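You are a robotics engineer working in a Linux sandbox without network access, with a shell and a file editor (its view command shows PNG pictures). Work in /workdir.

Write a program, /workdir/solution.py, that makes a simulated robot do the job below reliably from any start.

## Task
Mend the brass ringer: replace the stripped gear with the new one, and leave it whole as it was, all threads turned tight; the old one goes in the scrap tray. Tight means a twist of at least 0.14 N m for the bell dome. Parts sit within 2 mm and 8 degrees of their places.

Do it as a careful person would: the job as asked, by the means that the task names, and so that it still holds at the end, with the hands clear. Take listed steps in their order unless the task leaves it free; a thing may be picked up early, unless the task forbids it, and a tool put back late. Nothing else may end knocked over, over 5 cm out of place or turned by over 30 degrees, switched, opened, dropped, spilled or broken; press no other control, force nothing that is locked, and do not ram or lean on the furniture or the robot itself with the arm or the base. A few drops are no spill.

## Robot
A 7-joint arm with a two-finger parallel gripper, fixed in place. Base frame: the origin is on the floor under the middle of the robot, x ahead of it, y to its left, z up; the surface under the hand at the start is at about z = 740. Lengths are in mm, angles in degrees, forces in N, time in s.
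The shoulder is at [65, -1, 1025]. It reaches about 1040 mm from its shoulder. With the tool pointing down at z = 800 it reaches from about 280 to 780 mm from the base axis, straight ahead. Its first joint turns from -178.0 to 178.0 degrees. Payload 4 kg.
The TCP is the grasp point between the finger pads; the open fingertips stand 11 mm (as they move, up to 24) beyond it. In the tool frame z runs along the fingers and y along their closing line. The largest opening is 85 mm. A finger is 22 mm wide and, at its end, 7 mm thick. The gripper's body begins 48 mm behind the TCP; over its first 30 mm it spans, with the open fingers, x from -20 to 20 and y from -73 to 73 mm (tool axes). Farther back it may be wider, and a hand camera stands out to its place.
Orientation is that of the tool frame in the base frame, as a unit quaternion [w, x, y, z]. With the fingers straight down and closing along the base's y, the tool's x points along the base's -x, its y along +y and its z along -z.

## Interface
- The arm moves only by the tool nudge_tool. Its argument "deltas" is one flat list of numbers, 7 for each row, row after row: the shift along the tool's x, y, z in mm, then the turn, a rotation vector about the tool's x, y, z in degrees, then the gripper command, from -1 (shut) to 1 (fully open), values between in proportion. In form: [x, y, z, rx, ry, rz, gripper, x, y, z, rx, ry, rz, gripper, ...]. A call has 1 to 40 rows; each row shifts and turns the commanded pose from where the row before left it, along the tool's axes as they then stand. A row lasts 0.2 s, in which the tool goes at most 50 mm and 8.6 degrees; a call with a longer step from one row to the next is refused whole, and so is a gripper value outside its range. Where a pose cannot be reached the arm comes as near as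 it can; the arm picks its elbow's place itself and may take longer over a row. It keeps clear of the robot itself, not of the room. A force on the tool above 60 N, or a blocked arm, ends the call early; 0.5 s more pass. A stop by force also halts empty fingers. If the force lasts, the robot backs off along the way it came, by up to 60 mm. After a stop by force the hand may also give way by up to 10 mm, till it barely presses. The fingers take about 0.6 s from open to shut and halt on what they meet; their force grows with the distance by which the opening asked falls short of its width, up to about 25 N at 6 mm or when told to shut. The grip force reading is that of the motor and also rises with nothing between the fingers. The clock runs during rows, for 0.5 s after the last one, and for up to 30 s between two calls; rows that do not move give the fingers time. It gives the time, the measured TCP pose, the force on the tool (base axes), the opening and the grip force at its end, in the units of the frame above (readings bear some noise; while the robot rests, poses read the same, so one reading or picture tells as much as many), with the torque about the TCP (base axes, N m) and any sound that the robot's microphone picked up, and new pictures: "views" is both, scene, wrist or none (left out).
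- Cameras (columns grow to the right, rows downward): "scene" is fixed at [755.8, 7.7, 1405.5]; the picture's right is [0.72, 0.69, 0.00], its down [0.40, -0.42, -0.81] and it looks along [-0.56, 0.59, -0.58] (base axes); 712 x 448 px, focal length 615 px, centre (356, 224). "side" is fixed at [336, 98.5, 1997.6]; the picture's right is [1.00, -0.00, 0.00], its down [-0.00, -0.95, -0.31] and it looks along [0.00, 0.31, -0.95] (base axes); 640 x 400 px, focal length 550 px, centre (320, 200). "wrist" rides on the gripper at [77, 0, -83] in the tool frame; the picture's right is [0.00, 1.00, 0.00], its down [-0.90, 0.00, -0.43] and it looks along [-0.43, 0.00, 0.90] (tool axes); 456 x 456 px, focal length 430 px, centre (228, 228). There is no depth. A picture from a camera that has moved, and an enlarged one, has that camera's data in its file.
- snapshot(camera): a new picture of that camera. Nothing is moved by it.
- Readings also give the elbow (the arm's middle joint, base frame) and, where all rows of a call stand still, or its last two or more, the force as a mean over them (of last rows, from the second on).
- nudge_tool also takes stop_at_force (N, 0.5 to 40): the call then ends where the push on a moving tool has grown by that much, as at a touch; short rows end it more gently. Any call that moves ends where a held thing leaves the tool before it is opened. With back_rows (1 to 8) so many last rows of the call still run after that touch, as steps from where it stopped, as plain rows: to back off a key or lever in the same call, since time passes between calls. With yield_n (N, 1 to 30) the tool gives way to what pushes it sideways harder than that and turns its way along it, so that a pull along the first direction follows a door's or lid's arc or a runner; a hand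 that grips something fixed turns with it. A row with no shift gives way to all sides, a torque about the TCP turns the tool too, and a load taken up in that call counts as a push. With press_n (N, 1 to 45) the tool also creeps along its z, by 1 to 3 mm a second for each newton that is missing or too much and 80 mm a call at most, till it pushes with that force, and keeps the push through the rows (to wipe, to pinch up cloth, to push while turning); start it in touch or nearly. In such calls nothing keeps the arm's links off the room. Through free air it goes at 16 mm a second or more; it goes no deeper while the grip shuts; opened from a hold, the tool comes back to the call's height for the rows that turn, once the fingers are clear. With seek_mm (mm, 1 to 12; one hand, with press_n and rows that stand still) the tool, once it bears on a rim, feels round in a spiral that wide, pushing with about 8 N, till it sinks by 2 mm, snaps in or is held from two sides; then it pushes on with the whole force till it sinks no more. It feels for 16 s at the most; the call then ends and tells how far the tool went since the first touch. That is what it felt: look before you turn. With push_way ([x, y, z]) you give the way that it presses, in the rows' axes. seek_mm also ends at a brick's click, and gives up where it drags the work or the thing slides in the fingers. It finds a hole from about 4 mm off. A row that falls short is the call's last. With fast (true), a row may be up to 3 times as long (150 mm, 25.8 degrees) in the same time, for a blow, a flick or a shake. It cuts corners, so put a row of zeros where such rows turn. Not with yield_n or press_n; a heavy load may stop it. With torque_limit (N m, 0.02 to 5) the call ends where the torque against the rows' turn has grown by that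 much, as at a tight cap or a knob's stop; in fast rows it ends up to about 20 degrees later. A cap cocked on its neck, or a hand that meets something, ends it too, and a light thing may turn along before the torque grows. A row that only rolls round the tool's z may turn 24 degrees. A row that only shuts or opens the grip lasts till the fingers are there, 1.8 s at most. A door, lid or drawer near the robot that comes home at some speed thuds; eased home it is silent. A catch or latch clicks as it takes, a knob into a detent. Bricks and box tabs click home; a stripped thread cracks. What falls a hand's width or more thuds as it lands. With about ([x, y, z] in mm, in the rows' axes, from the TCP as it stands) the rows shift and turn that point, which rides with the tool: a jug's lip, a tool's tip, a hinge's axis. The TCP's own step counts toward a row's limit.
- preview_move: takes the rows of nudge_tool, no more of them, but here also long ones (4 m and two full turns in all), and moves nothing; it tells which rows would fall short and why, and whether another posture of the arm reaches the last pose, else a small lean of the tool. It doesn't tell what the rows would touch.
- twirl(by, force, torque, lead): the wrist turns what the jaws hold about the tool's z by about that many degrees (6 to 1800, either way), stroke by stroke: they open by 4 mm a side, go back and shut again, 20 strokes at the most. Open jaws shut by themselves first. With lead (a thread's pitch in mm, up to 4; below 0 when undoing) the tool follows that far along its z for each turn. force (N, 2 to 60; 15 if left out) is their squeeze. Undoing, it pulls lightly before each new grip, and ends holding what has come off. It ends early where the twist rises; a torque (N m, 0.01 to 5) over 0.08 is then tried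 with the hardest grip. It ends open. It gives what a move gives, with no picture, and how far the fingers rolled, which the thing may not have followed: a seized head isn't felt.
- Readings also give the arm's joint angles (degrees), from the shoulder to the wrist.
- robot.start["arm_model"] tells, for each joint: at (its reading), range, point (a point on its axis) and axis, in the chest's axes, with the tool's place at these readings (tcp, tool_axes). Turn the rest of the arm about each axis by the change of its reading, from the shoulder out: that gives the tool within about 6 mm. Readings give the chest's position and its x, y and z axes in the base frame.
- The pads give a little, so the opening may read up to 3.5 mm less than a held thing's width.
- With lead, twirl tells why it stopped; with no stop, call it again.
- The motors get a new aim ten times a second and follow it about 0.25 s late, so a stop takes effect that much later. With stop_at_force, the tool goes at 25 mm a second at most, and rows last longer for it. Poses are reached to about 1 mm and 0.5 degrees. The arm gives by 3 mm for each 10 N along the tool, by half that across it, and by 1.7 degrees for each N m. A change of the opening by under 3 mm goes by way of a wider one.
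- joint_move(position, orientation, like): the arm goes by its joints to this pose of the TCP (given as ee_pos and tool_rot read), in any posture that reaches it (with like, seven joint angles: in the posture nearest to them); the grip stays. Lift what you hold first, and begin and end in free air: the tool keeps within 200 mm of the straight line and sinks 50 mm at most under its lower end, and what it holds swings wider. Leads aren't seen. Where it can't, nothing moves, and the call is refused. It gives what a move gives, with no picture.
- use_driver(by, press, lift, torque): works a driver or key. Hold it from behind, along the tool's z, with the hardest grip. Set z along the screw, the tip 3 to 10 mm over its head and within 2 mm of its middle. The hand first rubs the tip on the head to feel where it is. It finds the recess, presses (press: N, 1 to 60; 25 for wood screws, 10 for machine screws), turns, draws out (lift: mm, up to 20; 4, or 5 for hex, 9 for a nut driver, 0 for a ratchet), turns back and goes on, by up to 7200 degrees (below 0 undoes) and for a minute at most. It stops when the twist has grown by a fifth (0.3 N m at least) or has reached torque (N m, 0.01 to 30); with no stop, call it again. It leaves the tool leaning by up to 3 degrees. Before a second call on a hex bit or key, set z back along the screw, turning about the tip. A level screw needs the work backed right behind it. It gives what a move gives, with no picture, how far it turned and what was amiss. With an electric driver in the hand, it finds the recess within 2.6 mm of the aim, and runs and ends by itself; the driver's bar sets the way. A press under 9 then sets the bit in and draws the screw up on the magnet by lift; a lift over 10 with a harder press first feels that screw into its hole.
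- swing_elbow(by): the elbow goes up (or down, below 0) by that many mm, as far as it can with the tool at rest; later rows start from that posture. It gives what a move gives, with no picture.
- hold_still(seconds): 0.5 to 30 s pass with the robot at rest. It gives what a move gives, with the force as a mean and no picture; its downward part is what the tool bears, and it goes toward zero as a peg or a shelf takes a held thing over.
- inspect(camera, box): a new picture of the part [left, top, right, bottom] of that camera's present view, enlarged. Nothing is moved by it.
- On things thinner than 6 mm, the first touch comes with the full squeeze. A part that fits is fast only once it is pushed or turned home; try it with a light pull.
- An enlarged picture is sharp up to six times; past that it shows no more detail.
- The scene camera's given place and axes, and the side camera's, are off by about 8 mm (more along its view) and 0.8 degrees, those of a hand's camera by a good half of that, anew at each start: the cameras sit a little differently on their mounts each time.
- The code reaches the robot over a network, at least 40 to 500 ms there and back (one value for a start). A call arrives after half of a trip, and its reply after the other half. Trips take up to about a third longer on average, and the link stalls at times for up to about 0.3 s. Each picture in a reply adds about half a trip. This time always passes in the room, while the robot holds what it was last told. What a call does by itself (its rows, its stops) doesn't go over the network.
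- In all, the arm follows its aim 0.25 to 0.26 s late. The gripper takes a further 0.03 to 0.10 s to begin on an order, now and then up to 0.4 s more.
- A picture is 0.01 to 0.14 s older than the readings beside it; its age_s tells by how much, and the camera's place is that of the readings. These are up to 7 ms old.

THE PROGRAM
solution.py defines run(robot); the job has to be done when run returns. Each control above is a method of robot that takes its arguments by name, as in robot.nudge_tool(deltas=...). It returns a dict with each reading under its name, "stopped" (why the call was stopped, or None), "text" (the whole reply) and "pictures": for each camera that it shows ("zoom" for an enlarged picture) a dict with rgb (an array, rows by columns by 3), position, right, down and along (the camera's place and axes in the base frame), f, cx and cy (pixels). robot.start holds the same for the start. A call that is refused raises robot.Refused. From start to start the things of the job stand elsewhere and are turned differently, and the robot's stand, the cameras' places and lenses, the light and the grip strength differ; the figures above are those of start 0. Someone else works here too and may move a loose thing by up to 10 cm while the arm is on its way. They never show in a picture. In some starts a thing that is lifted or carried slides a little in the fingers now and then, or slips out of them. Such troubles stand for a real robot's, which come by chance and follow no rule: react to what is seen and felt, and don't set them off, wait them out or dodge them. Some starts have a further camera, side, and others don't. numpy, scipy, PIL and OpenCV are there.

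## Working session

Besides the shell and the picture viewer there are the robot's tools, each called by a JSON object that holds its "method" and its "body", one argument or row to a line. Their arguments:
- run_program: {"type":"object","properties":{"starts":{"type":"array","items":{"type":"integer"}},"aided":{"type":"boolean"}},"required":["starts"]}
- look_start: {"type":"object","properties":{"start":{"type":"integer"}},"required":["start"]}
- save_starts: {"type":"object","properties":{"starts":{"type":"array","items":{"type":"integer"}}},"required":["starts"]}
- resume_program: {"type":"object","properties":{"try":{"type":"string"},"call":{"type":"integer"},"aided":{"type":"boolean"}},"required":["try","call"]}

Start 0 reads:
time: 0.0
ee_pos: [178.2, 424.1, 1069.3]
tool_rot: [0.0, 0.0, 1.0, 0.0]
contact_force: [-0.1, -0.6, 0.2]
ft_torque: [-0.02, -0.02, 0.02]
finger_gap: 85.2
grip_force: 0.1
joint angles: [74.5, 17.9, 0.4, 80.6, -0.1, 81.5, 105.8]
elbow: [97.5, 122.2, 1425.3]
chest position: [-0.1, -0.0, 1024.8]
chest axes: [[1.0, -0.0004, 0.0], [0.0004, 1.0, 0.0], [0.0, 0.0, 1.0]]
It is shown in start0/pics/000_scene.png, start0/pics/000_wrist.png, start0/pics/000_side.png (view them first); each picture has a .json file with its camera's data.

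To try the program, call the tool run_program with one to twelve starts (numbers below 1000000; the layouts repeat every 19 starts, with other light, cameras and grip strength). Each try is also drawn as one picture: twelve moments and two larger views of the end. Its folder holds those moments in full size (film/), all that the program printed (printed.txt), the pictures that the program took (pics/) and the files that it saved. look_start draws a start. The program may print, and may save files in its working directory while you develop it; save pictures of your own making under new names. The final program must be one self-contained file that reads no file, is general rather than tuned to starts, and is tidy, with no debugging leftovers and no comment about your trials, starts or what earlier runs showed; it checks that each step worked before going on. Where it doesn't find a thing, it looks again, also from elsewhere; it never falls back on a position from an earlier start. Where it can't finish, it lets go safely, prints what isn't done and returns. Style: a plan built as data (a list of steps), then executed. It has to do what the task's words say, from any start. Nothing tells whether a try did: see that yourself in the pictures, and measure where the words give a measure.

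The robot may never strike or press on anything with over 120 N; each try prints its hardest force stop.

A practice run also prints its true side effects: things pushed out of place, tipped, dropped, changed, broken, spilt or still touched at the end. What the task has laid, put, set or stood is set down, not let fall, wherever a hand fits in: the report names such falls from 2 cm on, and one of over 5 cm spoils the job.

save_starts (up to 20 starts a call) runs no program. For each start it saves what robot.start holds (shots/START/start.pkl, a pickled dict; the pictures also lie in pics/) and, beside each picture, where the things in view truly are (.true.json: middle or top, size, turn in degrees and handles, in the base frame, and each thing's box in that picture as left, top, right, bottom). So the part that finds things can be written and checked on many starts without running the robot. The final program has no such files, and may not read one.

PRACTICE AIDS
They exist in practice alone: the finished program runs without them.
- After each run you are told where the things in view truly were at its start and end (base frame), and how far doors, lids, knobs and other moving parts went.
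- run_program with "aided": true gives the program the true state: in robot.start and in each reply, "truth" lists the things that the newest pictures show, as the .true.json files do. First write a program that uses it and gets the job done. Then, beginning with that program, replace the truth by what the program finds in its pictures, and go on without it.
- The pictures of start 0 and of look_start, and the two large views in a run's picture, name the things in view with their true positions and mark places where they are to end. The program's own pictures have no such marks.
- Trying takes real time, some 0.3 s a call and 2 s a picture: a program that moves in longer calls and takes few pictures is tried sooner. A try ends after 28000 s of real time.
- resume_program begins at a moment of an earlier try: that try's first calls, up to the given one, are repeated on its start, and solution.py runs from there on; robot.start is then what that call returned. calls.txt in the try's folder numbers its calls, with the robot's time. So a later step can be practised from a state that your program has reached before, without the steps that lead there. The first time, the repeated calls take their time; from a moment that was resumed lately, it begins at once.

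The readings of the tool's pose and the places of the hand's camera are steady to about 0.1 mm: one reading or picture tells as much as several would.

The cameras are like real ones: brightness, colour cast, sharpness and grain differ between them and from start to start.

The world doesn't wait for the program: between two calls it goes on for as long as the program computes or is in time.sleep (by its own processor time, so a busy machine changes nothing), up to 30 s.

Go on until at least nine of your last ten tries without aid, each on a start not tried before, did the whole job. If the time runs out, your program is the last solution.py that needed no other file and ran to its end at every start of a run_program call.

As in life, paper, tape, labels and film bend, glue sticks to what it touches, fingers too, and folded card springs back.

```bash
cd /workdir && ls -laR . | head -50 && cat start0/pics/*.json; nproc; free -g; python3 -c "import cv2, numpy, scipy; print(cv2.__version__, numpy.__version__, scipy.__version__)"; python3 --version
```

```text
.:
total 16
drwxr-xr-x  4 agent agent 4096 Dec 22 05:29 .
drwxr-xr-x 22 root  root  4096 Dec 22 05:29 ..
drwxr-xr-x  2 agent agent 4096 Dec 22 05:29 pics
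drwxr-xr-x  3 agent agent 4096 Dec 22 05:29 start0

./pics:
total 8
drwxr-xr-x 2 agent agent 4096 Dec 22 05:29 .
drwxr-xr-x 4 agent agent 4096 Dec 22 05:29 ..

./start0:
total 12
drwxr-xr-x 3 agent agent 4096 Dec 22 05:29 .
drwxr-xr-x 4 agent agent 4096 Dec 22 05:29 ..
drwxr-xr-x 2 agent agent 4096 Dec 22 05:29 pics

./start0/pics:
total 1176
drwxr-xr-x 2 agent agent   4096 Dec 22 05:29 .
drwxr-xr-x 3 agent agent   4096 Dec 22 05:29 ..
-rw-r--r-- 1 agent agent    191 Jan  1  1970 000_scene.json
-rw-r--r-- 1 agent agent 488151 Jan  1  1970 000_scene.png
-rw-r--r-- 1 agent agent    192 Jan  1  1970 000_side.json
-rw-r--r-- 1 agent agent 411265 Jan  1  1970 000_side.png
-rw-r--r-- 1 agent agent    195 Jan  1  1970 000_wrist.json
-rw-r--r-- 1 agent agent 276811 Jan  1  1970 000_wrist.png
{"position": [755.8, 7.7, 1405.5], "right": [0.7217, 0.6922, 0.0], "down": [0.403, -0.4202, -0.813], "along": [-0.5628, 0.5868, -0.5822], "f": 615.4, "cx": 356.0, "cy": 224.0, "age_s": 0.051}{"position": [336.0, 98.5, 1997.6], "right": [1.0, -0.0043, 0.0], "down": [-0.0041, -0.9497, -0.3131], "along": [0.0013, 0.3131, -0.9497], "f": 549.5, "cx": 320.0, "cy": 200.0, "age_s": 0.025}{"position": [102.2, 423.3, 1152.8], "right": [-0.0002, 1.0, -0.0004], "down": [0.9028, 0.0003, 0.4299], "along": [0.4299, -0.0003, -0.9028], "f": 429.9, "cx": 228.0, "cy": 228.0, "age_s": 0.021}2
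               total        used        free      shared  buff/cache   available
Mem:               3           0           3           0           0           3
Swap:              0           0           0
4.12.0 2.3.5 1.16.1
Python 3.13.15
```

View /workdir/start0/pics/000_scene.png

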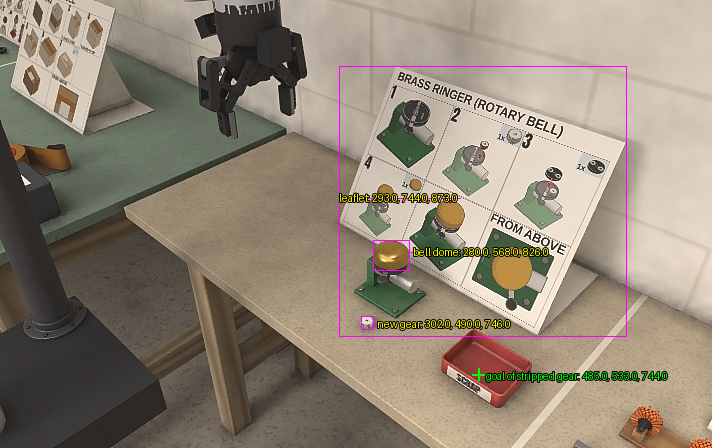

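View /workdir/start0/pics/000_wrist.png

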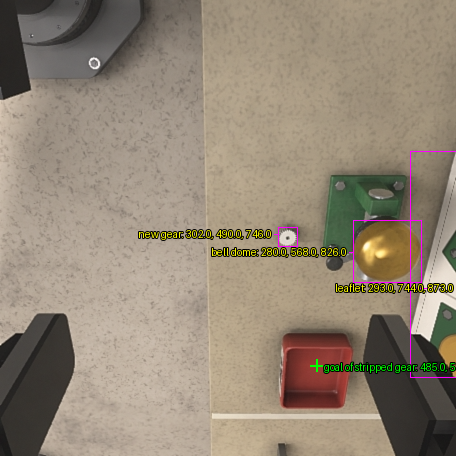

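View /workdir/start0/pics/000_side.png

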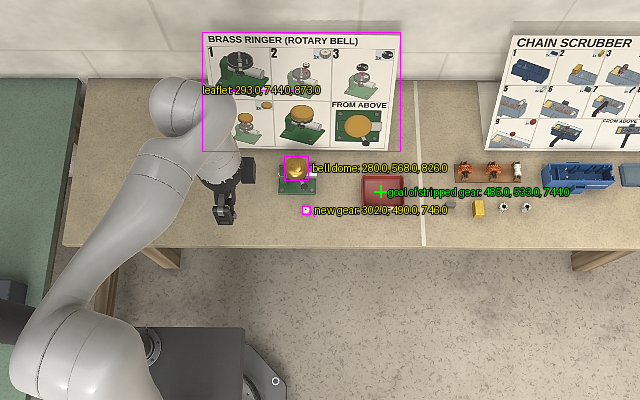

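{"method": "save_starts", "body": {
  "starts": [0,1,2,3,4,5,6,7,8,9,10,11,12,13,14,15,16,17,18]
}}

```text
shots/0: start.pkl, pics/000_scene.true.json, pics/000_wrist.true.json, pics/000_side.true.json
shots/1: start.pkl, pics/000_scene.true.json, pics/000_wrist.true.json, pics/000_side.true.json
shots/2: start.pkl, pics/000_scene.true.json, pics/000_wrist.true.json, pics/000_side.true.json
shots/3: start.pkl, pics/000_scene.true.json, pics/000_wrist.true.json, pics/000_side.true.json
shots/4: start.pkl, pics/000_scene.true.json, pics/000_wrist.true.json, pics/000_side.true.json
shots/5: start.pkl, pics/000_scene.true.json, pics/000_wrist.true.json, pics/000_side.true.json
shots/6: start.pkl, pics/000_scene.true.json, pics/000_wrist.true.json, pics/000_side.true.json
shots/7: start.pkl, pics/000_scene.true.json, pics/000_wrist.true.json, pics/000_side.true.json
shots/8: start.pkl, pics/000_scene.true.json, pics/000_wrist.true.json, pics/000_side.true.json
shots/9: start.pkl, pics/000_scene.true.json, pics/000_wrist.true.json, pics/000_side.true.json
shots/10: start.pkl, pics/000_scene.true.json, pics/000_wrist.true.json, pics/000_side.true.json
shots/11: start.pkl, pics/000_scene.true.json, pics/000_wrist.true.json, pics/000_side.true.json
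shots/12: start.pkl, pics/000_scene.true.json, pics/000_wrist.true.json, pics/000_side.true.json
shots/13: start.pkl, pics/000_scene.true.json, pics/000_wrist.true.json, pics/000_side.true.json
shots/14: start.pkl, pics/000_scene.true.json, pics/000_wrist.true.json, pics/000_side.true.json
shots/15: start.pkl, pics/000_scene.true.json, pics/000_wrist.true.json, pics/000_side.true.json
shots/16: start.pkl, pics/000_scene.true.json, pics/000_wrist.true.json, pics/000_side.true.json
shots/17: start.pkl, pics/000_scene.true.json, pics/000_wrist.true.json, pics/000_side.true.json
shots/18: start.pkl, pics/000_scene.true.json, pics/000_wrist.true.json, pics/000_side.true.json
```

```bash
cd /workdir && ls shots/0/pics; cat shots/0/pics/*.true.json; python3 -c "
import pickle
d=pickle.load(open('shots/0/start.pkl','rb'))
for k,v in d.items():
    if k=='pictures':
        for c,p in v.items(): print(c,{a:(b if a!='rgb' else b.shape) for a,b in p.items()})
    else: print(k,repr(v))
"
```

```text
000_scene.json
000_scene.png
000_scene.true.json
000_side.json
000_side.png
000_side.true.json
000_wrist.json
000_wrist.png
000_wrist.true.json
{"time_s": 0.0, "things": [{"name": "new gear", "centre": [302.0, 490.0, 746.0], "size": [17.0, 16.0, 12.0], "yaw": 43.0, "tilt": 0, "foot_top_z": [740.0, 752.0], "box": [361, 316, 373, 329]}, {"name": "bell dome", "centre": [280.0, 568.0, 826.0], "size": [56.0, 56.0, 23.0], "yaw": 0.0, "tilt": 0, "foot_top_z": [814.0, 837.0], "box": [373, 240, 409, 270]}, {"name": "scrap tray", "top": [485.0, 533.0, 744.0], "size": [90.0, 70.0], "yaw": 0.0}, {"name": "leaflet", "centre": [293.0, 744.0, 873.0], "size": [420.0, 193.0, 265.0], "yaw": -1.0, "tilt": 0, "foot_top_z": [740.0, 1005.0], "box": [339, 66, 626, 336]}]}{"time_s": 0.0, "things": [{"name":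 "new gear", "centre": [302.0, 490.0, 746.0], "size": [17.0, 16.0, 12.0], "yaw": 43.0, "tilt": 0, "foot_top_z": [740.0, 752.0], "box": [302, 206, 310, 214]}, {"name": "bell dome", "centre": [280.0, 568.0, 826.0], "size": [56.0, 56.0, 23.0], "yaw": 0.0, "tilt": 0, "foot_top_z": [814.0, 837.0], "box": [284, 156, 308, 180]}, {"name": "scrap tray", "top": [485.0, 533.0, 744.0], "size": [90.0, 70.0], "yaw": 0.0}, {"name": "leaflet", "centre": [293.0, 744.0, 873.0], "size": [420.0, 193.0, 265.0], "yaw": -1.0, "tilt": 0, "foot_top_z": [740.0, 1005.0], "box": [202, 32, 400, 151]}]}{"time_s": 0.0, "things": [{"name": "new gear", "centre": [302.0, 490.0, 746.0], "size": [17.0, 16.0, 12.0], "yaw": 43.0, "tilt": 0, "foot_top_z": [740.0, 752.0], "box": [278, 227, 297, 246]}, {"name": "bell dome", "centre": [280.0, 568.0, 826.0], "size": [56.0, 56.0, 23.0], "yaw": 0.0, "tilt": 0, "foot_top_z": [814.0, 837.0], "box": [353, 220, 421, 282]}, {"name": "scrap tray", "top": [485.0, 533.0, 744.0], "size": [90.0, 70.0], "yaw": 0.0}, {"name": "leaflet", "centre": [293.0, 744.0, 873.0], "size": [420.0, 193.0, 265.0], "yaw": -1.0, "tilt": 0, "foot_top_z": [740.0, 1005.0], "box": [410, 151, 456, 377]}]}stopped None
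text 'time: 0.0\nee_pos: [178.2, 424.1, 1069.3]\ntool_rot: [0.0, 0.0, 1.0, 0.0]\ncontact_force: [-0.1, -0.6, 0.2]\nft_torque: [-0.02, -0.02, 0.02]\nfinger_gap: 85.2\ngrip_force: 0.1\njoint angles: [74.5, 17.9, 0.4, 80.6, -0.1, 81.5, 105.8]\nelbow: [97.5, 122.2, 1425.3]\nchest position: [-0.1, -0.0, 1024.8]\nchest axes: [[1.0, -0.0004, 0.0], [0.0004, 1.0, 0.0], [0.0, 0.0, 1.0]]'
time 0.0
ee_pos [178.2, 424.1, 1069.3]
tool_rot [0.0, 0.0, 1.0, 0.0]
contact_force [-0.1, -0.6, 0.2]
ft_torque [-0.02, -0.02, 0.02]
finger_gap 85.2
grip_force 0.1
joint angles [74.5, 17.9, 0.4, 80.6, -0.1, 81.5, 105.8]
elbow [97.5, 122.2, 1425.3]
chest position [-0.1, -0.0, 1024.8]
chest axes [[1.0, -0.0004, 0.0], [0.0004, 1.0, 0.0], [0.0, 0.0, 1.0]]
scene {'position': array([ 755.8,    7.7, 1405.5]), 'right': array([0.7217, 0.6922, 0.    ]), 'down': array([ 0.403 , -0.4202, -0.813 ]), 'along': array([-0.5628,  0.5868, -0.5822]), 'f': 615.4, 'cx': 356.0, 'cy': 224.0, 'age_s': 0.051, 'rgb': (448, 712, 3)}
wrist {'position': array([ 102.2,  423.3, 1152.8]), 'right': array([-2.e-04,  1.e+00, -4.e-04]), 'down': array([9.028e-01, 3.000e-04, 4.299e-01]), 'along': array([ 4.299e-01, -3.000e-04, -9.028e-01]), 'f': 429.9, 'cx': 228.0, 'cy': 228.0, 'age_s': 0.021, 'rgb': (456, 456, 3)}
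side {'position': array([ 336. ,   98.5, 1997.6]), 'right': array([ 1.    , -0.0043,  0.    ]), 'down': array([-0.0041, -0.9497, -0.3131]), 'along': array([ 0.0013,  0.3131, -0.9497]), 'f': 549.5, 'cx': 320.0, 'cy': 200.0, 'age_s': 0.025, 'rgb': (400, 640, 3)}
arm_model {'at': [74.52, 17.87, 0.37, 80.64, -0.12, 81.5, 105.82], 'range': [[-175.0, 175.0], [-126.0, 126.0], [-175.0, 175.0], [2.0, 145.0], [-175.0, 175.0], [-117.0, 117.0], [-175.0, 175.0]], 'point': [[60.0, 0.0, -128.4], [65.2, -1.4, 0.0], [88.6, 59.1, 200.2], [99.6, 123.0, 400.4], [149.8, 323.1, 369.6], [178.2, 423.9, 353.9], [178.0, 423.9, 186.5]], 'axis': [[0.0, 0.0, 1.0], [-0.9637, 0.2669, 0.0], [-0.0819, -0.2957, -0.9518], [-0.9621, 0.2727, -0.002], [-0.27, -0.9514, 0.148], [-0.962, 0.273, 0.0001], [0.0001, 0.0001, 1.0]], 'slides': [False, False, False, False, False, False, False], 'tcp': [178.0, 423.9, 44.4], 'tool_axes': [[-1.0, 0.0004, 0.0001], [0.0004, 1.0, -0.0001], [-0.0001, -0.0001, -1.0]]}
```

```bash
cd /workdir && python3 -c "
import pickle,json,glob,numpy as np
from PIL import Image
ims=[];ws=[]
for s in range(19):
    d=pickle.load(open(f'shots/{s}/start.pkl','rb'))
    T={}
    for f in glob.glob(f'shots/{s}/pics/*.true.json'):
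        j=json.load(open(f))
        for t in (j if isinstance(j,list) else j.get('things',[])):
            T[t['name']]=t
    print(s,d['ee_pos'],d['tool_rot'],list(d['pictures']))
    for n,t in T.items(): print('    ',{k:v for k,v in t.items() if k not in('box',)})
    ims.append(d['pictures']['scene']['rgb']);ws.append(d['pictures']['wrist']['rgb'])
print([i.shape for i in ims])
"
```

```text
0 [178.2, 424.1, 1069.3] [0.0, 0.0, 1.0, 0.0] ['scene', 'wrist', 'side']
     {'name': 'new gear', 'centre': [302.0, 490.0, 746.0], 'size': [17.0, 16.0, 12.0], 'yaw': 43.0, 'tilt': 0, 'foot_top_z': [740.0, 752.0]}
     {'name': 'bell dome', 'centre': [280.0, 568.0, 826.0], 'size': [56.0, 56.0, 23.0], 'yaw': 0.0, 'tilt': 0, 'foot_top_z': [814.0, 837.0]}
     {'name': 'scrap tray', 'top': [485.0, 533.0, 744.0], 'size': [90.0, 70.0], 'yaw': 0.0}
     {'name': 'leaflet', 'centre': [293.0, 744.0, 873.0], 'size': [420.0, 193.0, 265.0], 'yaw': -1.0, 'tilt': 0, 'foot_top_z': [740.0, 1005.0]}
1 [438.5, 138.3, 1068.6] [0.0, 0.0, 1.0, 0.0] ['scene', 'wrist', 'side']
     {'name': 'new gear', 'centre': [297.0, 423.0, 747.0], 'size': [17.0, 16.0, 12.0], 'yaw': 2.0, 'tilt': 11, 'foot_top_z': [739.0, 754.0]}
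     {'name': 'bell dome', 'centre': [330.0, 468.0, 826.0], 'size': [56.0, 56.0, 23.0], 'yaw': 0.0, 'tilt': 0, 'foot_top_z': [814.0, 837.0]}
     {'name': 'scrap tray', 'top': [475.0, 483.0, 744.0], 'size': [90.0, 70.0], 'yaw': -6.0}
2 [317.8, 332.4, 1026.0] [0.0, 0.0, 1.0, 0.0] ['scene', 'wrist', 'side']
     {'name': 'new gear', 'centre': [290.0, 506.0, 746.0], 'size': [17.0, 16.0, 12.0], 'yaw': -176.0, 'tilt': 0, 'foot_top_z': [740.0, 752.0]}
     {'name': 'bell dome', 'centre': [280.0, 568.0, 826.0], 'size': [56.0, 56.0, 23.0], 'yaw': 0.0, 'tilt': 0, 'foot_top_z': [814.0, 837.0]}
     {'name': 'scrap tray', 'centre': [428.0, 499.0, 754.0], 'size': [100.0, 80.0, 28.0], 'yaw': 84.0, 'tilt': 0, 'foot_top_z': [740.0, 768.0]}
3 [242.4, 390.7, 1017.8] [0.0, 0.0, 1.0, 0.0] ['scene', 'wrist', 'side']
     {'name': 'new gear', 'centre': [271.0, 391.0, 746.0], 'size': [17.0, 16.0, 12.0], 'yaw': -52.0, 'tilt': 0, 'foot_top_z': [740.0, 752.0]}
     {'name': 'bell dome', 'centre': [330.0, 418.0, 826.0], 'size': [56.0, 56.0, 23.0], 'yaw': 0.0, 'tilt': 0, 'foot_top_z': [814.0, 837.0]}
     {'name': 'scrap tray', 'centre': [427.0, 355.0, 754.0], 'size': [100.0, 80.0, 28.0], 'yaw': -33.0, 'tilt': 0, 'foot_top_z': [740.0, 768.0]}
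     {'name': 'leaflet', 'centre': [398.0, 576.0, 873.0], 'size': [420.0, 193.0, 265.0], 'yaw': 1.0, 'tilt': 0, 'foot_top_z': [740.0, 1005.0]}
4 [452.8, -79.2, 1094.7] [0.0, 0.0, 1.0, 0.0] ['scene', 'wrist', 'side']
     {'name': 'new gear', 'centre': [249.0, -321.0, 746.0], 'size': [17.0, 16.0, 12.0], 'yaw': 150.0, 'tilt': 0, 'foot_top_z': [740.0, 752.0]}
     {'name': 'bell dome', 'centre': [368.0, -330.0, 826.0], 'size': [56.0, 56.0, 23.0], 'yaw': -90.0, 'tilt': 0, 'foot_top_z': [814.0, 837.0]}
     {'name': 'scrap tray', 'top': [351.0, -475.0, 744.0], 'size': [90.0, 70.0], 'yaw': -40.0}
     {'name': 'leaflet', 'centre': [543.0, -338.0, 873.0], 'size': [420.0, 193.0, 265.0], 'yaw': -90.0, 'tilt': 0, 'foot_top_z': [740.0, 1005.0]}
5 [429.9, 332.3, 1076.4] [0.0, 0.0, 1.0, 0.0] ['scene', 'wrist', 'side']
     {'name': 'new gear', 'centre': [238.0, 457.0, 746.0], 'size': [17.0, 16.0, 12.0], 'yaw': -73.0, 'tilt': 0, 'foot_top_z': [740.0, 752.0]}
     {'name': 'bell dome', 'centre': [330.0, 418.0, 826.0], 'size': [56.0, 56.0, 23.0], 'yaw': 0.0, 'tilt': 0, 'foot_top_z': [814.0, 837.0]}
     {'name': 'scrap tray', 'centre': [463.0, 335.0, 754.0], 'size': [100.0, 80.0, 28.0], 'yaw': -42.0, 'tilt': 0, 'foot_top_z': [740.0, 768.0]}
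     {'name': 'leaflet', 'centre': [369.0, 593.0, 873.0], 'size': [420.0, 193.0, 265.0], 'yaw': 2.0, 'tilt': 0, 'foot_top_z': [740.0, 1005.0]}
     {'name': 'swarf magnet', 'centre': [695.0, 353.0, 751.0], 'size': [24.0, 10.0, 22.0], 'yaw': 0.0, 'tilt': 0, 'foot_top_z': [740.0, 762.0]}
     {'name': 'brush wheel', 'centre': [734.0, 438.0, 765.0], 'size': [34.0, 34.0, 39.0], 'yaw': 0.0, 'tilt': 90, 'foot_top_z': [745.0, 785.0]}
6 [370.7, 272.2, 1023.1] [0.0, 0.0, 1.0, 0.0] ['scene', 'wrist', 'side']
     {'name': 'new gear', 'centre': [461.0, 402.0, 746.0], 'size': [17.0, 16.0, 12.0], 'yaw': 57.0, 'tilt': 0, 'foot_top_z': [740.0, 752.0]}
     {'name': 'bell dome', 'centre': [330.0, 518.0, 826.0], 'size': [56.0, 56.0, 23.0], 'yaw': 0.0, 'tilt': 0, 'foot_top_z': [814.0, 837.0]}
     {'name': 'scrap tray', 'centre': [535.0, 483.0, 754.0], 'size': [100.0, 80.0, 28.0], 'yaw': 0.0, 'tilt': 0, 'foot_top_z': [740.0, 768.0]}
7 [398.1, -233.1, 1126.4] [0.0, 0.0, 1.0, 0.0] ['scene', 'wrist', 'side']
     {'name': 'new gear', 'centre': [517.0, 52.0, 746.0], 'size': [17.0, 16.0, 12.0], 'yaw': 122.0, 'tilt': 0, 'foot_top_z': [740.0, 752.0]}
     {'name': 'bell dome', 'centre': [529.0, 133.0, 826.0], 'size': [56.0, 56.0, 23.0], 'yaw': -45.0, 'tilt': 0, 'foot_top_z': [814.0, 837.0]}
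     {'name': 'scrap tray', 'top': [618.0, -24.0, 744.0], 'size': [90.0, 70.0], 'yaw': 11.0}
8 [453.5, 299.5, 1063.5] [0.0, 0.0, 1.0, 0.0] ['scene', 'wrist', 'side']
     {'name': 'new gear', 'centre': [162.0, 410.0, 746.0], 'size': [17.0, 16.0, 12.0], 'yaw': 142.0, 'tilt': 0, 'foot_top_z': [740.0, 752.0]}
     {'name': 'bell dome', 'centre': [280.0, 518.0, 826.0], 'size': [56.0, 56.0, 23.0], 'yaw': 0.0, 'tilt': 0, 'foot_top_z': [814.0, 837.0]}
     {'name': 'scrap tray', 'centre': [472.0, 520.0, 754.0], 'size': [100.0, 80.0, 28.0], 'yaw': -9.0, 'tilt': 0, 'foot_top_z': [740.0, 768.0]}
     {'name': 'swarf magnet', 'centre': [645.0, 453.0, 751.0], 'size': [24.0, 10.0, 22.0], 'yaw': 0.0, 'tilt': 0, 'foot_top_z': [740.0, 762.0]}
     {'name': 'wiper pad', 'centre': [710.0, 443.0, 754.0], 'size': [21.0, 37.0, 28.0], 'yaw': 0.0, 'tilt': 0, 'foot_top_z': [740.0, 768.0]}
     {'name': 'brush wheel', 'centre': [684.0, 538.0, 765.0], 'size': [34.0, 34.0, 39.0], 'yaw': 0.0, 'tilt': 90, 'foot_top_z': [745.0, 785.0]}
9 [419.5, 188.1, 1018.6] [0.0, 0.0, 1.0, 0.0] ['scene', 'wrist', 'side']
     {'name': 'new gear', 'centre': [232.0, 411.0, 746.0], 'size': [17.0, 16.0, 12.0], 'yaw': -95.0, 'tilt': 0, 'foot_top_z': [740.0, 752.0]}
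     {'name': 'bell dome', 'centre': [230.0, 518.0, 826.0], 'size': [56.0, 56.0, 23.0], 'yaw': 0.0, 'tilt': 0, 'foot_top_z': [814.0, 837.0]}
     {'name': 'scrap tray', 'centre': [335.0, 519.0, 754.0], 'size': [100.0, 80.0, 28.0], 'yaw': 119.0, 'tilt': 0, 'foot_top_z': [740.0, 768.0]}
     {'name': 'swarf magnet', 'centre': [595.0, 453.0, 751.0], 'size': [24.0, 10.0, 22.0], 'yaw': 0.0, 'tilt': 0, 'foot_top_z': [740.0, 762.0]}
     {'name': 'wiper pad', 'centre': [660.0, 443.0, 754.0], 'size': [21.0, 37.0, 28.0], 'yaw': 0.0, 'tilt': 0, 'foot_top_z': [740.0, 768.0]}
10 [69.6, 454.3, 1045.7] [0.0, 0.0, 1.0, 0.0] ['scene', 'wrist', 'side']
     {'name': 'new gear', 'centre': [320.0, 378.0, 746.0], 'size': [17.0, 16.0, 12.0], 'yaw': -22.0, 'tilt': 0, 'foot_top_z': [740.0, 752.0]}
     {'name': 'bell dome', 'centre': [230.0, 468.0, 826.0], 'size': [56.0, 56.0, 23.0], 'yaw': 0.0, 'tilt': 0, 'foot_top_z': [814.0, 837.0]}
     {'name': 'scrap tray', 'top': [435.0, 433.0, 744.0], 'size': [90.0, 70.0], 'yaw': 0.0}
     {'name': 'leaflet', 'centre': [230.0, 644.0, 873.0], 'size': [420.0, 193.0, 265.0], 'yaw': 0.0, 'tilt': 0, 'foot_top_z': [740.0, 1005.0]}
11 [269.6, 365.6, 1055.6] [0.0, 0.0, 1.0, 0.0] ['scene', 'wrist', 'side']
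     {'name': 'new gear', 'centre': [386.0, 495.0, 746.0], 'size': [17.0, 16.0, 12.0], 'yaw': 116.0, 'tilt': 0, 'foot_top_z': [740.0, 752.0]}
     {'name': 'bell dome', 'centre': [380.0, 568.0, 826.0], 'size': [56.0, 56.0, 23.0], 'yaw': 0.0, 'tilt': 0, 'foot_top_z': [814.0, 837.0]}
     {'name': 'scrap tray', 'top': [562.0, 560.0, 744.0], 'size': [90.0, 70.0], 'yaw': 123.0}
12 [373.2, 267.2, 1038.0] [0.0, 0.0, 1.0, 0.0] ['scene', 'wrist', 'side']
     {'name': 'new gear', 'centre': [310.0, 332.0, 746.0], 'size': [17.0, 16.0, 12.0], 'yaw': -142.0, 'tilt': 0, 'foot_top_z': [740.0, 752.0]}
     {'name': 'bell dome', 'centre': [330.0, 418.0, 826.0], 'size': [56.0, 56.0, 23.0], 'yaw': 0.0, 'tilt': 0, 'foot_top_z': [814.0, 837.0]}
     {'name': 'scrap tray', 'centre': [535.0, 383.0, 754.0], 'size': [100.0, 80.0, 28.0], 'yaw': 0.0, 'tilt': 0, 'foot_top_z': [740.0, 768.0]}
     {'name': 'leaflet', 'centre': [344.0, 572.0, 873.0], 'size': [420.0, 193.0, 265.0], 'yaw': -1.0, 'tilt': 0, 'foot_top_z': [740.0, 1005.0]}
     {'name': 'swarf magnet', 'centre': [695.0, 353.0, 751.0], 'size': [24.0, 10.0, 22.0], 'yaw': 0.0, 'tilt': 0, 'foot_top_z': [740.0, 762.0]}
13 [324.5, 325.8, 1085.2] [0.0, 0.0, 1.0, 0.0] ['scene', 'wrist', 'side']
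     {'name': 'new gear', 'centre': [322.0, 368.0, 746.0], 'size': [17.0, 16.0, 12.0], 'yaw': -74.0, 'tilt': 0, 'foot_top_z': [740.0, 752.0]}
     {'name': 'bell dome', 'centre': [280.0, 468.0, 826.0], 'size': [56.0, 56.0, 23.0], 'yaw': 0.0, 'tilt': 0, 'foot_top_z': [814.0, 837.0]}
     {'name': 'scrap tray', 'centre': [418.0, 400.0, 754.0], 'size': [100.0, 80.0, 28.0], 'yaw': 80.0, 'tilt': 0, 'foot_top_z': [740.0, 768.0]}
     {'name': 'leaflet', 'centre': [279.0, 626.0, 873.0], 'size': [420.0, 193.0, 265.0], 'yaw': -3.0, 'tilt': 0, 'foot_top_z': [740.0, 1005.0]}
14 [3.8, 459.7, 1041.3] [0.0, 0.0, 1.0, 0.0] ['scene', 'wrist', 'side']
     {'name': 'new gear', 'centre': [362.0, 298.0, 746.0], 'size': [17.0, 16.0, 12.0], 'yaw': 59.0, 'tilt': 0, 'foot_top_z': [740.0, 752.0]}
     {'name': 'bell dome', 'centre': [330.0, 418.0, 826.0], 'size': [56.0, 56.0, 23.0], 'yaw': 0.0, 'tilt': 0, 'foot_top_z': [814.0, 837.0]}
     {'name': 'scrap tray', 'top': [535.0, 383.0, 744.0], 'size': [90.0, 70.0], 'yaw': 0.0}
     {'name': 'leaflet', 'centre': [306.0, 589.0, 873.0], 'size': [420.0, 193.0, 265.0], 'yaw': 1.0, 'tilt': 0, 'foot_top_z': [740.0, 1005.0]}
15 [324.1, 307.7, 1083.9] [0.0, 0.001, 1.0, 0.0] ['scene', 'wrist', 'side']
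     {'name': 'new gear', 'centre': [423.0, 487.0, 746.0], 'size': [17.0, 16.0, 12.0], 'yaw': -149.0, 'tilt': 0, 'foot_top_z': [740.0, 752.0]}
     {'name': 'bell dome', 'centre': [330.0, 568.0, 826.0], 'size': [56.0, 56.0, 23.0], 'yaw': 0.0, 'tilt': 0, 'foot_top_z': [814.0, 837.0]}
     {'name': 'scrap tray', 'top': [537.0, 570.0, 744.0], 'size': [90.0, 70.0], 'yaw': -171.0}
16 [498.4, 76.2, 1049.0] [0.0, 0.0, 1.0, 0.0] ['scene', 'wrist', 'side']
     {'name': 'new gear', 'centre': [425.0, 397.0, 746.0], 'size': [17.0, 16.0, 12.0], 'yaw': 11.0, 'tilt': 0, 'foot_top_z': [740.0, 752.0]}
     {'name': 'bell dome', 'centre': [330.0, 468.0, 826.0], 'size': [56.0, 56.0, 23.0], 'yaw': 0.0, 'tilt': 0, 'foot_top_z': [814.0, 837.0]}
     {'name': 'scrap tray', 'top': [535.0, 433.0, 744.0], 'size': [90.0, 70.0], 'yaw': 0.0}
17 [443.2, -314.9, 1050.6] [0.0, 0.0, 1.0, -0.001] ['scene', 'wrist', 'side']
     {'name': 'new gear', 'centre': [363.0, -618.0, 746.0], 'size': [17.0, 16.0, 12.0], 'yaw': 179.0, 'tilt': 0, 'foot_top_z': [740.0, 752.0]}
     {'name': 'bell dome', 'centre': [522.0, -423.0, 826.0], 'size': [56.0, 56.0, 23.0], 'yaw': -135.0, 'tilt': 0, 'foot_top_z': [814.0, 837.0]}
     {'name': 'scrap tray', 'centre': [382.0, -451.0, 754.0], 'size': [100.0, 80.0, 28.0], 'yaw': -79.0, 'tilt': 0, 'foot_top_z': [740.0, 768.0]}
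     {'name': 'leaflet', 'centre': [649.0, -538.0, 873.0], 'size': [420.0, 193.0, 265.0], 'yaw': -138.0, 'tilt': 0, 'foot_top_z': [740.0, 1005.0]}
18 [394.6, 233.0, 1073.0] [0.0, 0.001, 1.0, 0.0] ['scene', 'wrist', 'side']
     {'name': 'new gear', 'centre': [168.0, 388.0, 746.0], 'size': [17.0, 16.0, 12.0], 'yaw': -95.0, 'tilt': 0, 'foot_top_z': [740.0, 752.0]}
     {'name': 'bell dome', 'centre': [230.0, 468.0, 826.0], 'size': [56.0, 56.0, 23.0], 'yaw': 0.0, 'tilt': 0, 'foot_top_z': [814.0, 837.0]}
     {'name': 'scrap tray', 'centre': [406.0, 461.0, 754.0], 'size': [100.0, 80.0, 28.0], 'yaw': -115.0, 'tilt': 0, 'foot_top_z': [740.0, 768.0]}
     {'name': 'swarf magnet', 'centre': [595.0, 403.0, 751.0], 'size': [24.0, 10.0, 22.0], 'yaw': 0.0, 'tilt': 0, 'foot_top_z': [740.0, 762.0]}
     {'name': 'wiper pad', 'centre': [660.0, 393.0, 754.0], 'size': [21.0, 37.0, 28.0], 'yaw': 0.0, 'tilt': 0, 'foot_top_z': [740.0, 768.0]}
[(448, 712, 3), (448, 712, 3), (448, 712, 3), (448, 712, 3), (448, 712, 3), (448, 712, 3), (448, 712, 3), (448, 712, 3), (448, 712, 3), (448, 712, 3), (448, 712, 3), (448, 712, 3), (448, 712, 3), (448, 712, 3), (448, 712, 3), (448, 712, 3), (448, 712, 3), (448, 712, 3), (448, 712, 3)]
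```

```bash
cd /workdir && mkdir -p v && python3 -c "
import pickle,json,glob,numpy as np
from PIL import Image
ims=[];ws=[];ss=[]
for s in range(19):
    d=pickle.load(open(f'shots/{s}/start.pkl','rb'))
    ims.append(d['pictures']['scene']['rgb']);ws.append(d['pictures']['wrist']['rgb']);ss.append(d['pictures']['side']['rgb'])
    p=d['pictures']['scene']; print(s,p['position'],p['along'],p['f'], d['pictures']['wrist']['f'], d['pictures']['wrist']['position']-np.array(d['ee_pos']), d['joint angles'])
def grid(l,n):
    l=list(l)
    while len(l)%n: l.append(l[0]*0)
    return np.vstack([np.hstack(l[i:i+n]) for i in range(0,len(l),n)])
Image.fromarray(grid(ims[:9],3)).save('v/sc1.png')
Image.fromarray(grid(ims[9:],3)).save('v/sc2.png')
Image.fromarray(grid(ws,5)).save('v/w.png')
"
```

```text
0 [ 755.8    7.7 1405.5] [-0.5628  0.5868 -0.5822] 615.4 429.9 [-76.   -0.8  83.5] [74.5, 17.9, 0.4, 80.6, -0.1, 81.5, 105.8]
1 [ -69.9  -85.3 1400. ] [ 0.5778  0.5922 -0.5615] 615.4 429.9 [-77.4   0.5  83.9] [-22.9, 23.7, -63.5, 86.1, 21.2, 83.3, 138.8]
2 [-258.   158.7 1378.7] [ 0.6901  0.4611 -0.5579] 615.4 429.9 [-75.8   0.1  83.5] [51.0, 16.6, -1.3, 90.5, 0.4, 72.9, 127.6]
3 [ 820.9  -16.5 1445. ] [-0.6021  0.4746 -0.6421] 615.4 429.9 [-75.9  -0.2  83.7] [63.6, 18.3, -1.7, 89.6, 0.5, 72.0, 114.7]
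4 [ -49.  -761.  1530.6] [ 0.4074  0.5877 -0.699 ] 589.4 429.9 [-78.8   0.   82.8] [3.1, 12.1, 18.9, 84.3, -3.9, 84.3, -164.2]
5 [ 860.4   38.4 1435. ] [-0.5964  0.3688 -0.7129] 615.4 429.9 [-77.7   0.2  83.9] [40.9, 25.9, -1.6, 67.3, 0.7, 86.8, 137.6]
6 [1051.7  232.2 1314.4] [-0.8386  0.2095 -0.5028] 590.7 429.9 [-77.7  -0.7  83.5] [32.3, 16.3, -11.5, 92.0, 3.4, 72.0, 135.6]
7 [ 667.8 -501.9 1473.7] [-0.2698  0.6721 -0.6895] 615.4 429.9 [-77.5   0.7  83.5] [-13.9, 13.6, 28.2, 77.3, -6.4, 90.6, -138.6]
8 [1165.3   66.8 1630.6] [-0.7358  0.2925 -0.6108] 615.4 429.9 [-77.6   0.3  83.8] [32.9, 25.9, -7.2, 70.0, 3.2, 84.3, 140.3]
9 [ 761.8  139.6 1445.7] [-0.6628  0.3974 -0.6347] 615.4 429.9 [-77.6   0.   83.8] [-1.3, 19.2, -39.1, 93.1, 12.6, 72.1, 139.8]
10 [ 758.9   71.9 1470.1] [-0.6311  0.3711 -0.6812] 615.4 429.9 [-77.5   0.   83.5] [88.7, 20.4, 0.2, 81.4, -0.1, 78.2, 91.4]
11 [1124.9  -26.1 1664. ] [-0.6284  0.442  -0.6401] 615.4 429.9 [-77.8  -0.4  83.7] [57.6, 15.8, -3.3, 86.1, 0.9, 78.1, 119.1]
12 [1021.3   88.4 1309.4] [-0.8257  0.2554 -0.503 ] 584.5 429.9 [-76.5  -0.2  83.6] [31.2, 15.6, -12.1, 90.2, 3.3, 74.6, 136.3]
13 [1068.2  -42.6 1628.6] [-0.698   0.3492 -0.6252] 615.4 429.9 [-76.9   0.8  83.5] [47.0, 15.0, -5.1, 81.8, 1.3, 83.2, 127.9]
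14 [ 778.6   82.  1561.2] [-0.5848  0.2744 -0.7634] 539.8 429.9 [-76.5   0.8  83.8] [94.0, 21.9, -4.2, 80.1, 1.6, 78.1, 81.7]
15 [1015.3 -191.9 1613.4] [-0.5465  0.6051 -0.5789] 615.4 429.9 [-77.4   0.9  83.5] [49.1, 12.9, -0.2, 84.7, 0.0, 82.4, 130.7]
16 [ -50.6   12.6 1568.5] [ 0.5334  0.4125 -0.7385] 615.4 429.9 [-77.3  -0.8  83.8] [-28.1, 31.6, -64.2, 81.3, 28.3, 84.4, 144.7]
17 [-157.9 -452.1 1473.2] [ 0.7524  0.0428 -0.6573] 615.4 429.9 [-76.5   0.7  83.6] [-28.9, 26.1, 17.7, 72.4, -7.7, 82.5, -134.1]
18 [-274.5  138.7 1433.9] [ 0.6935  0.3228 -0.6441] 615.4 429.9 [-77.5   0.2  83.5] [15.4, 15.3, -25.7, 85.3, 6.7, 80.9, 138.6]
```

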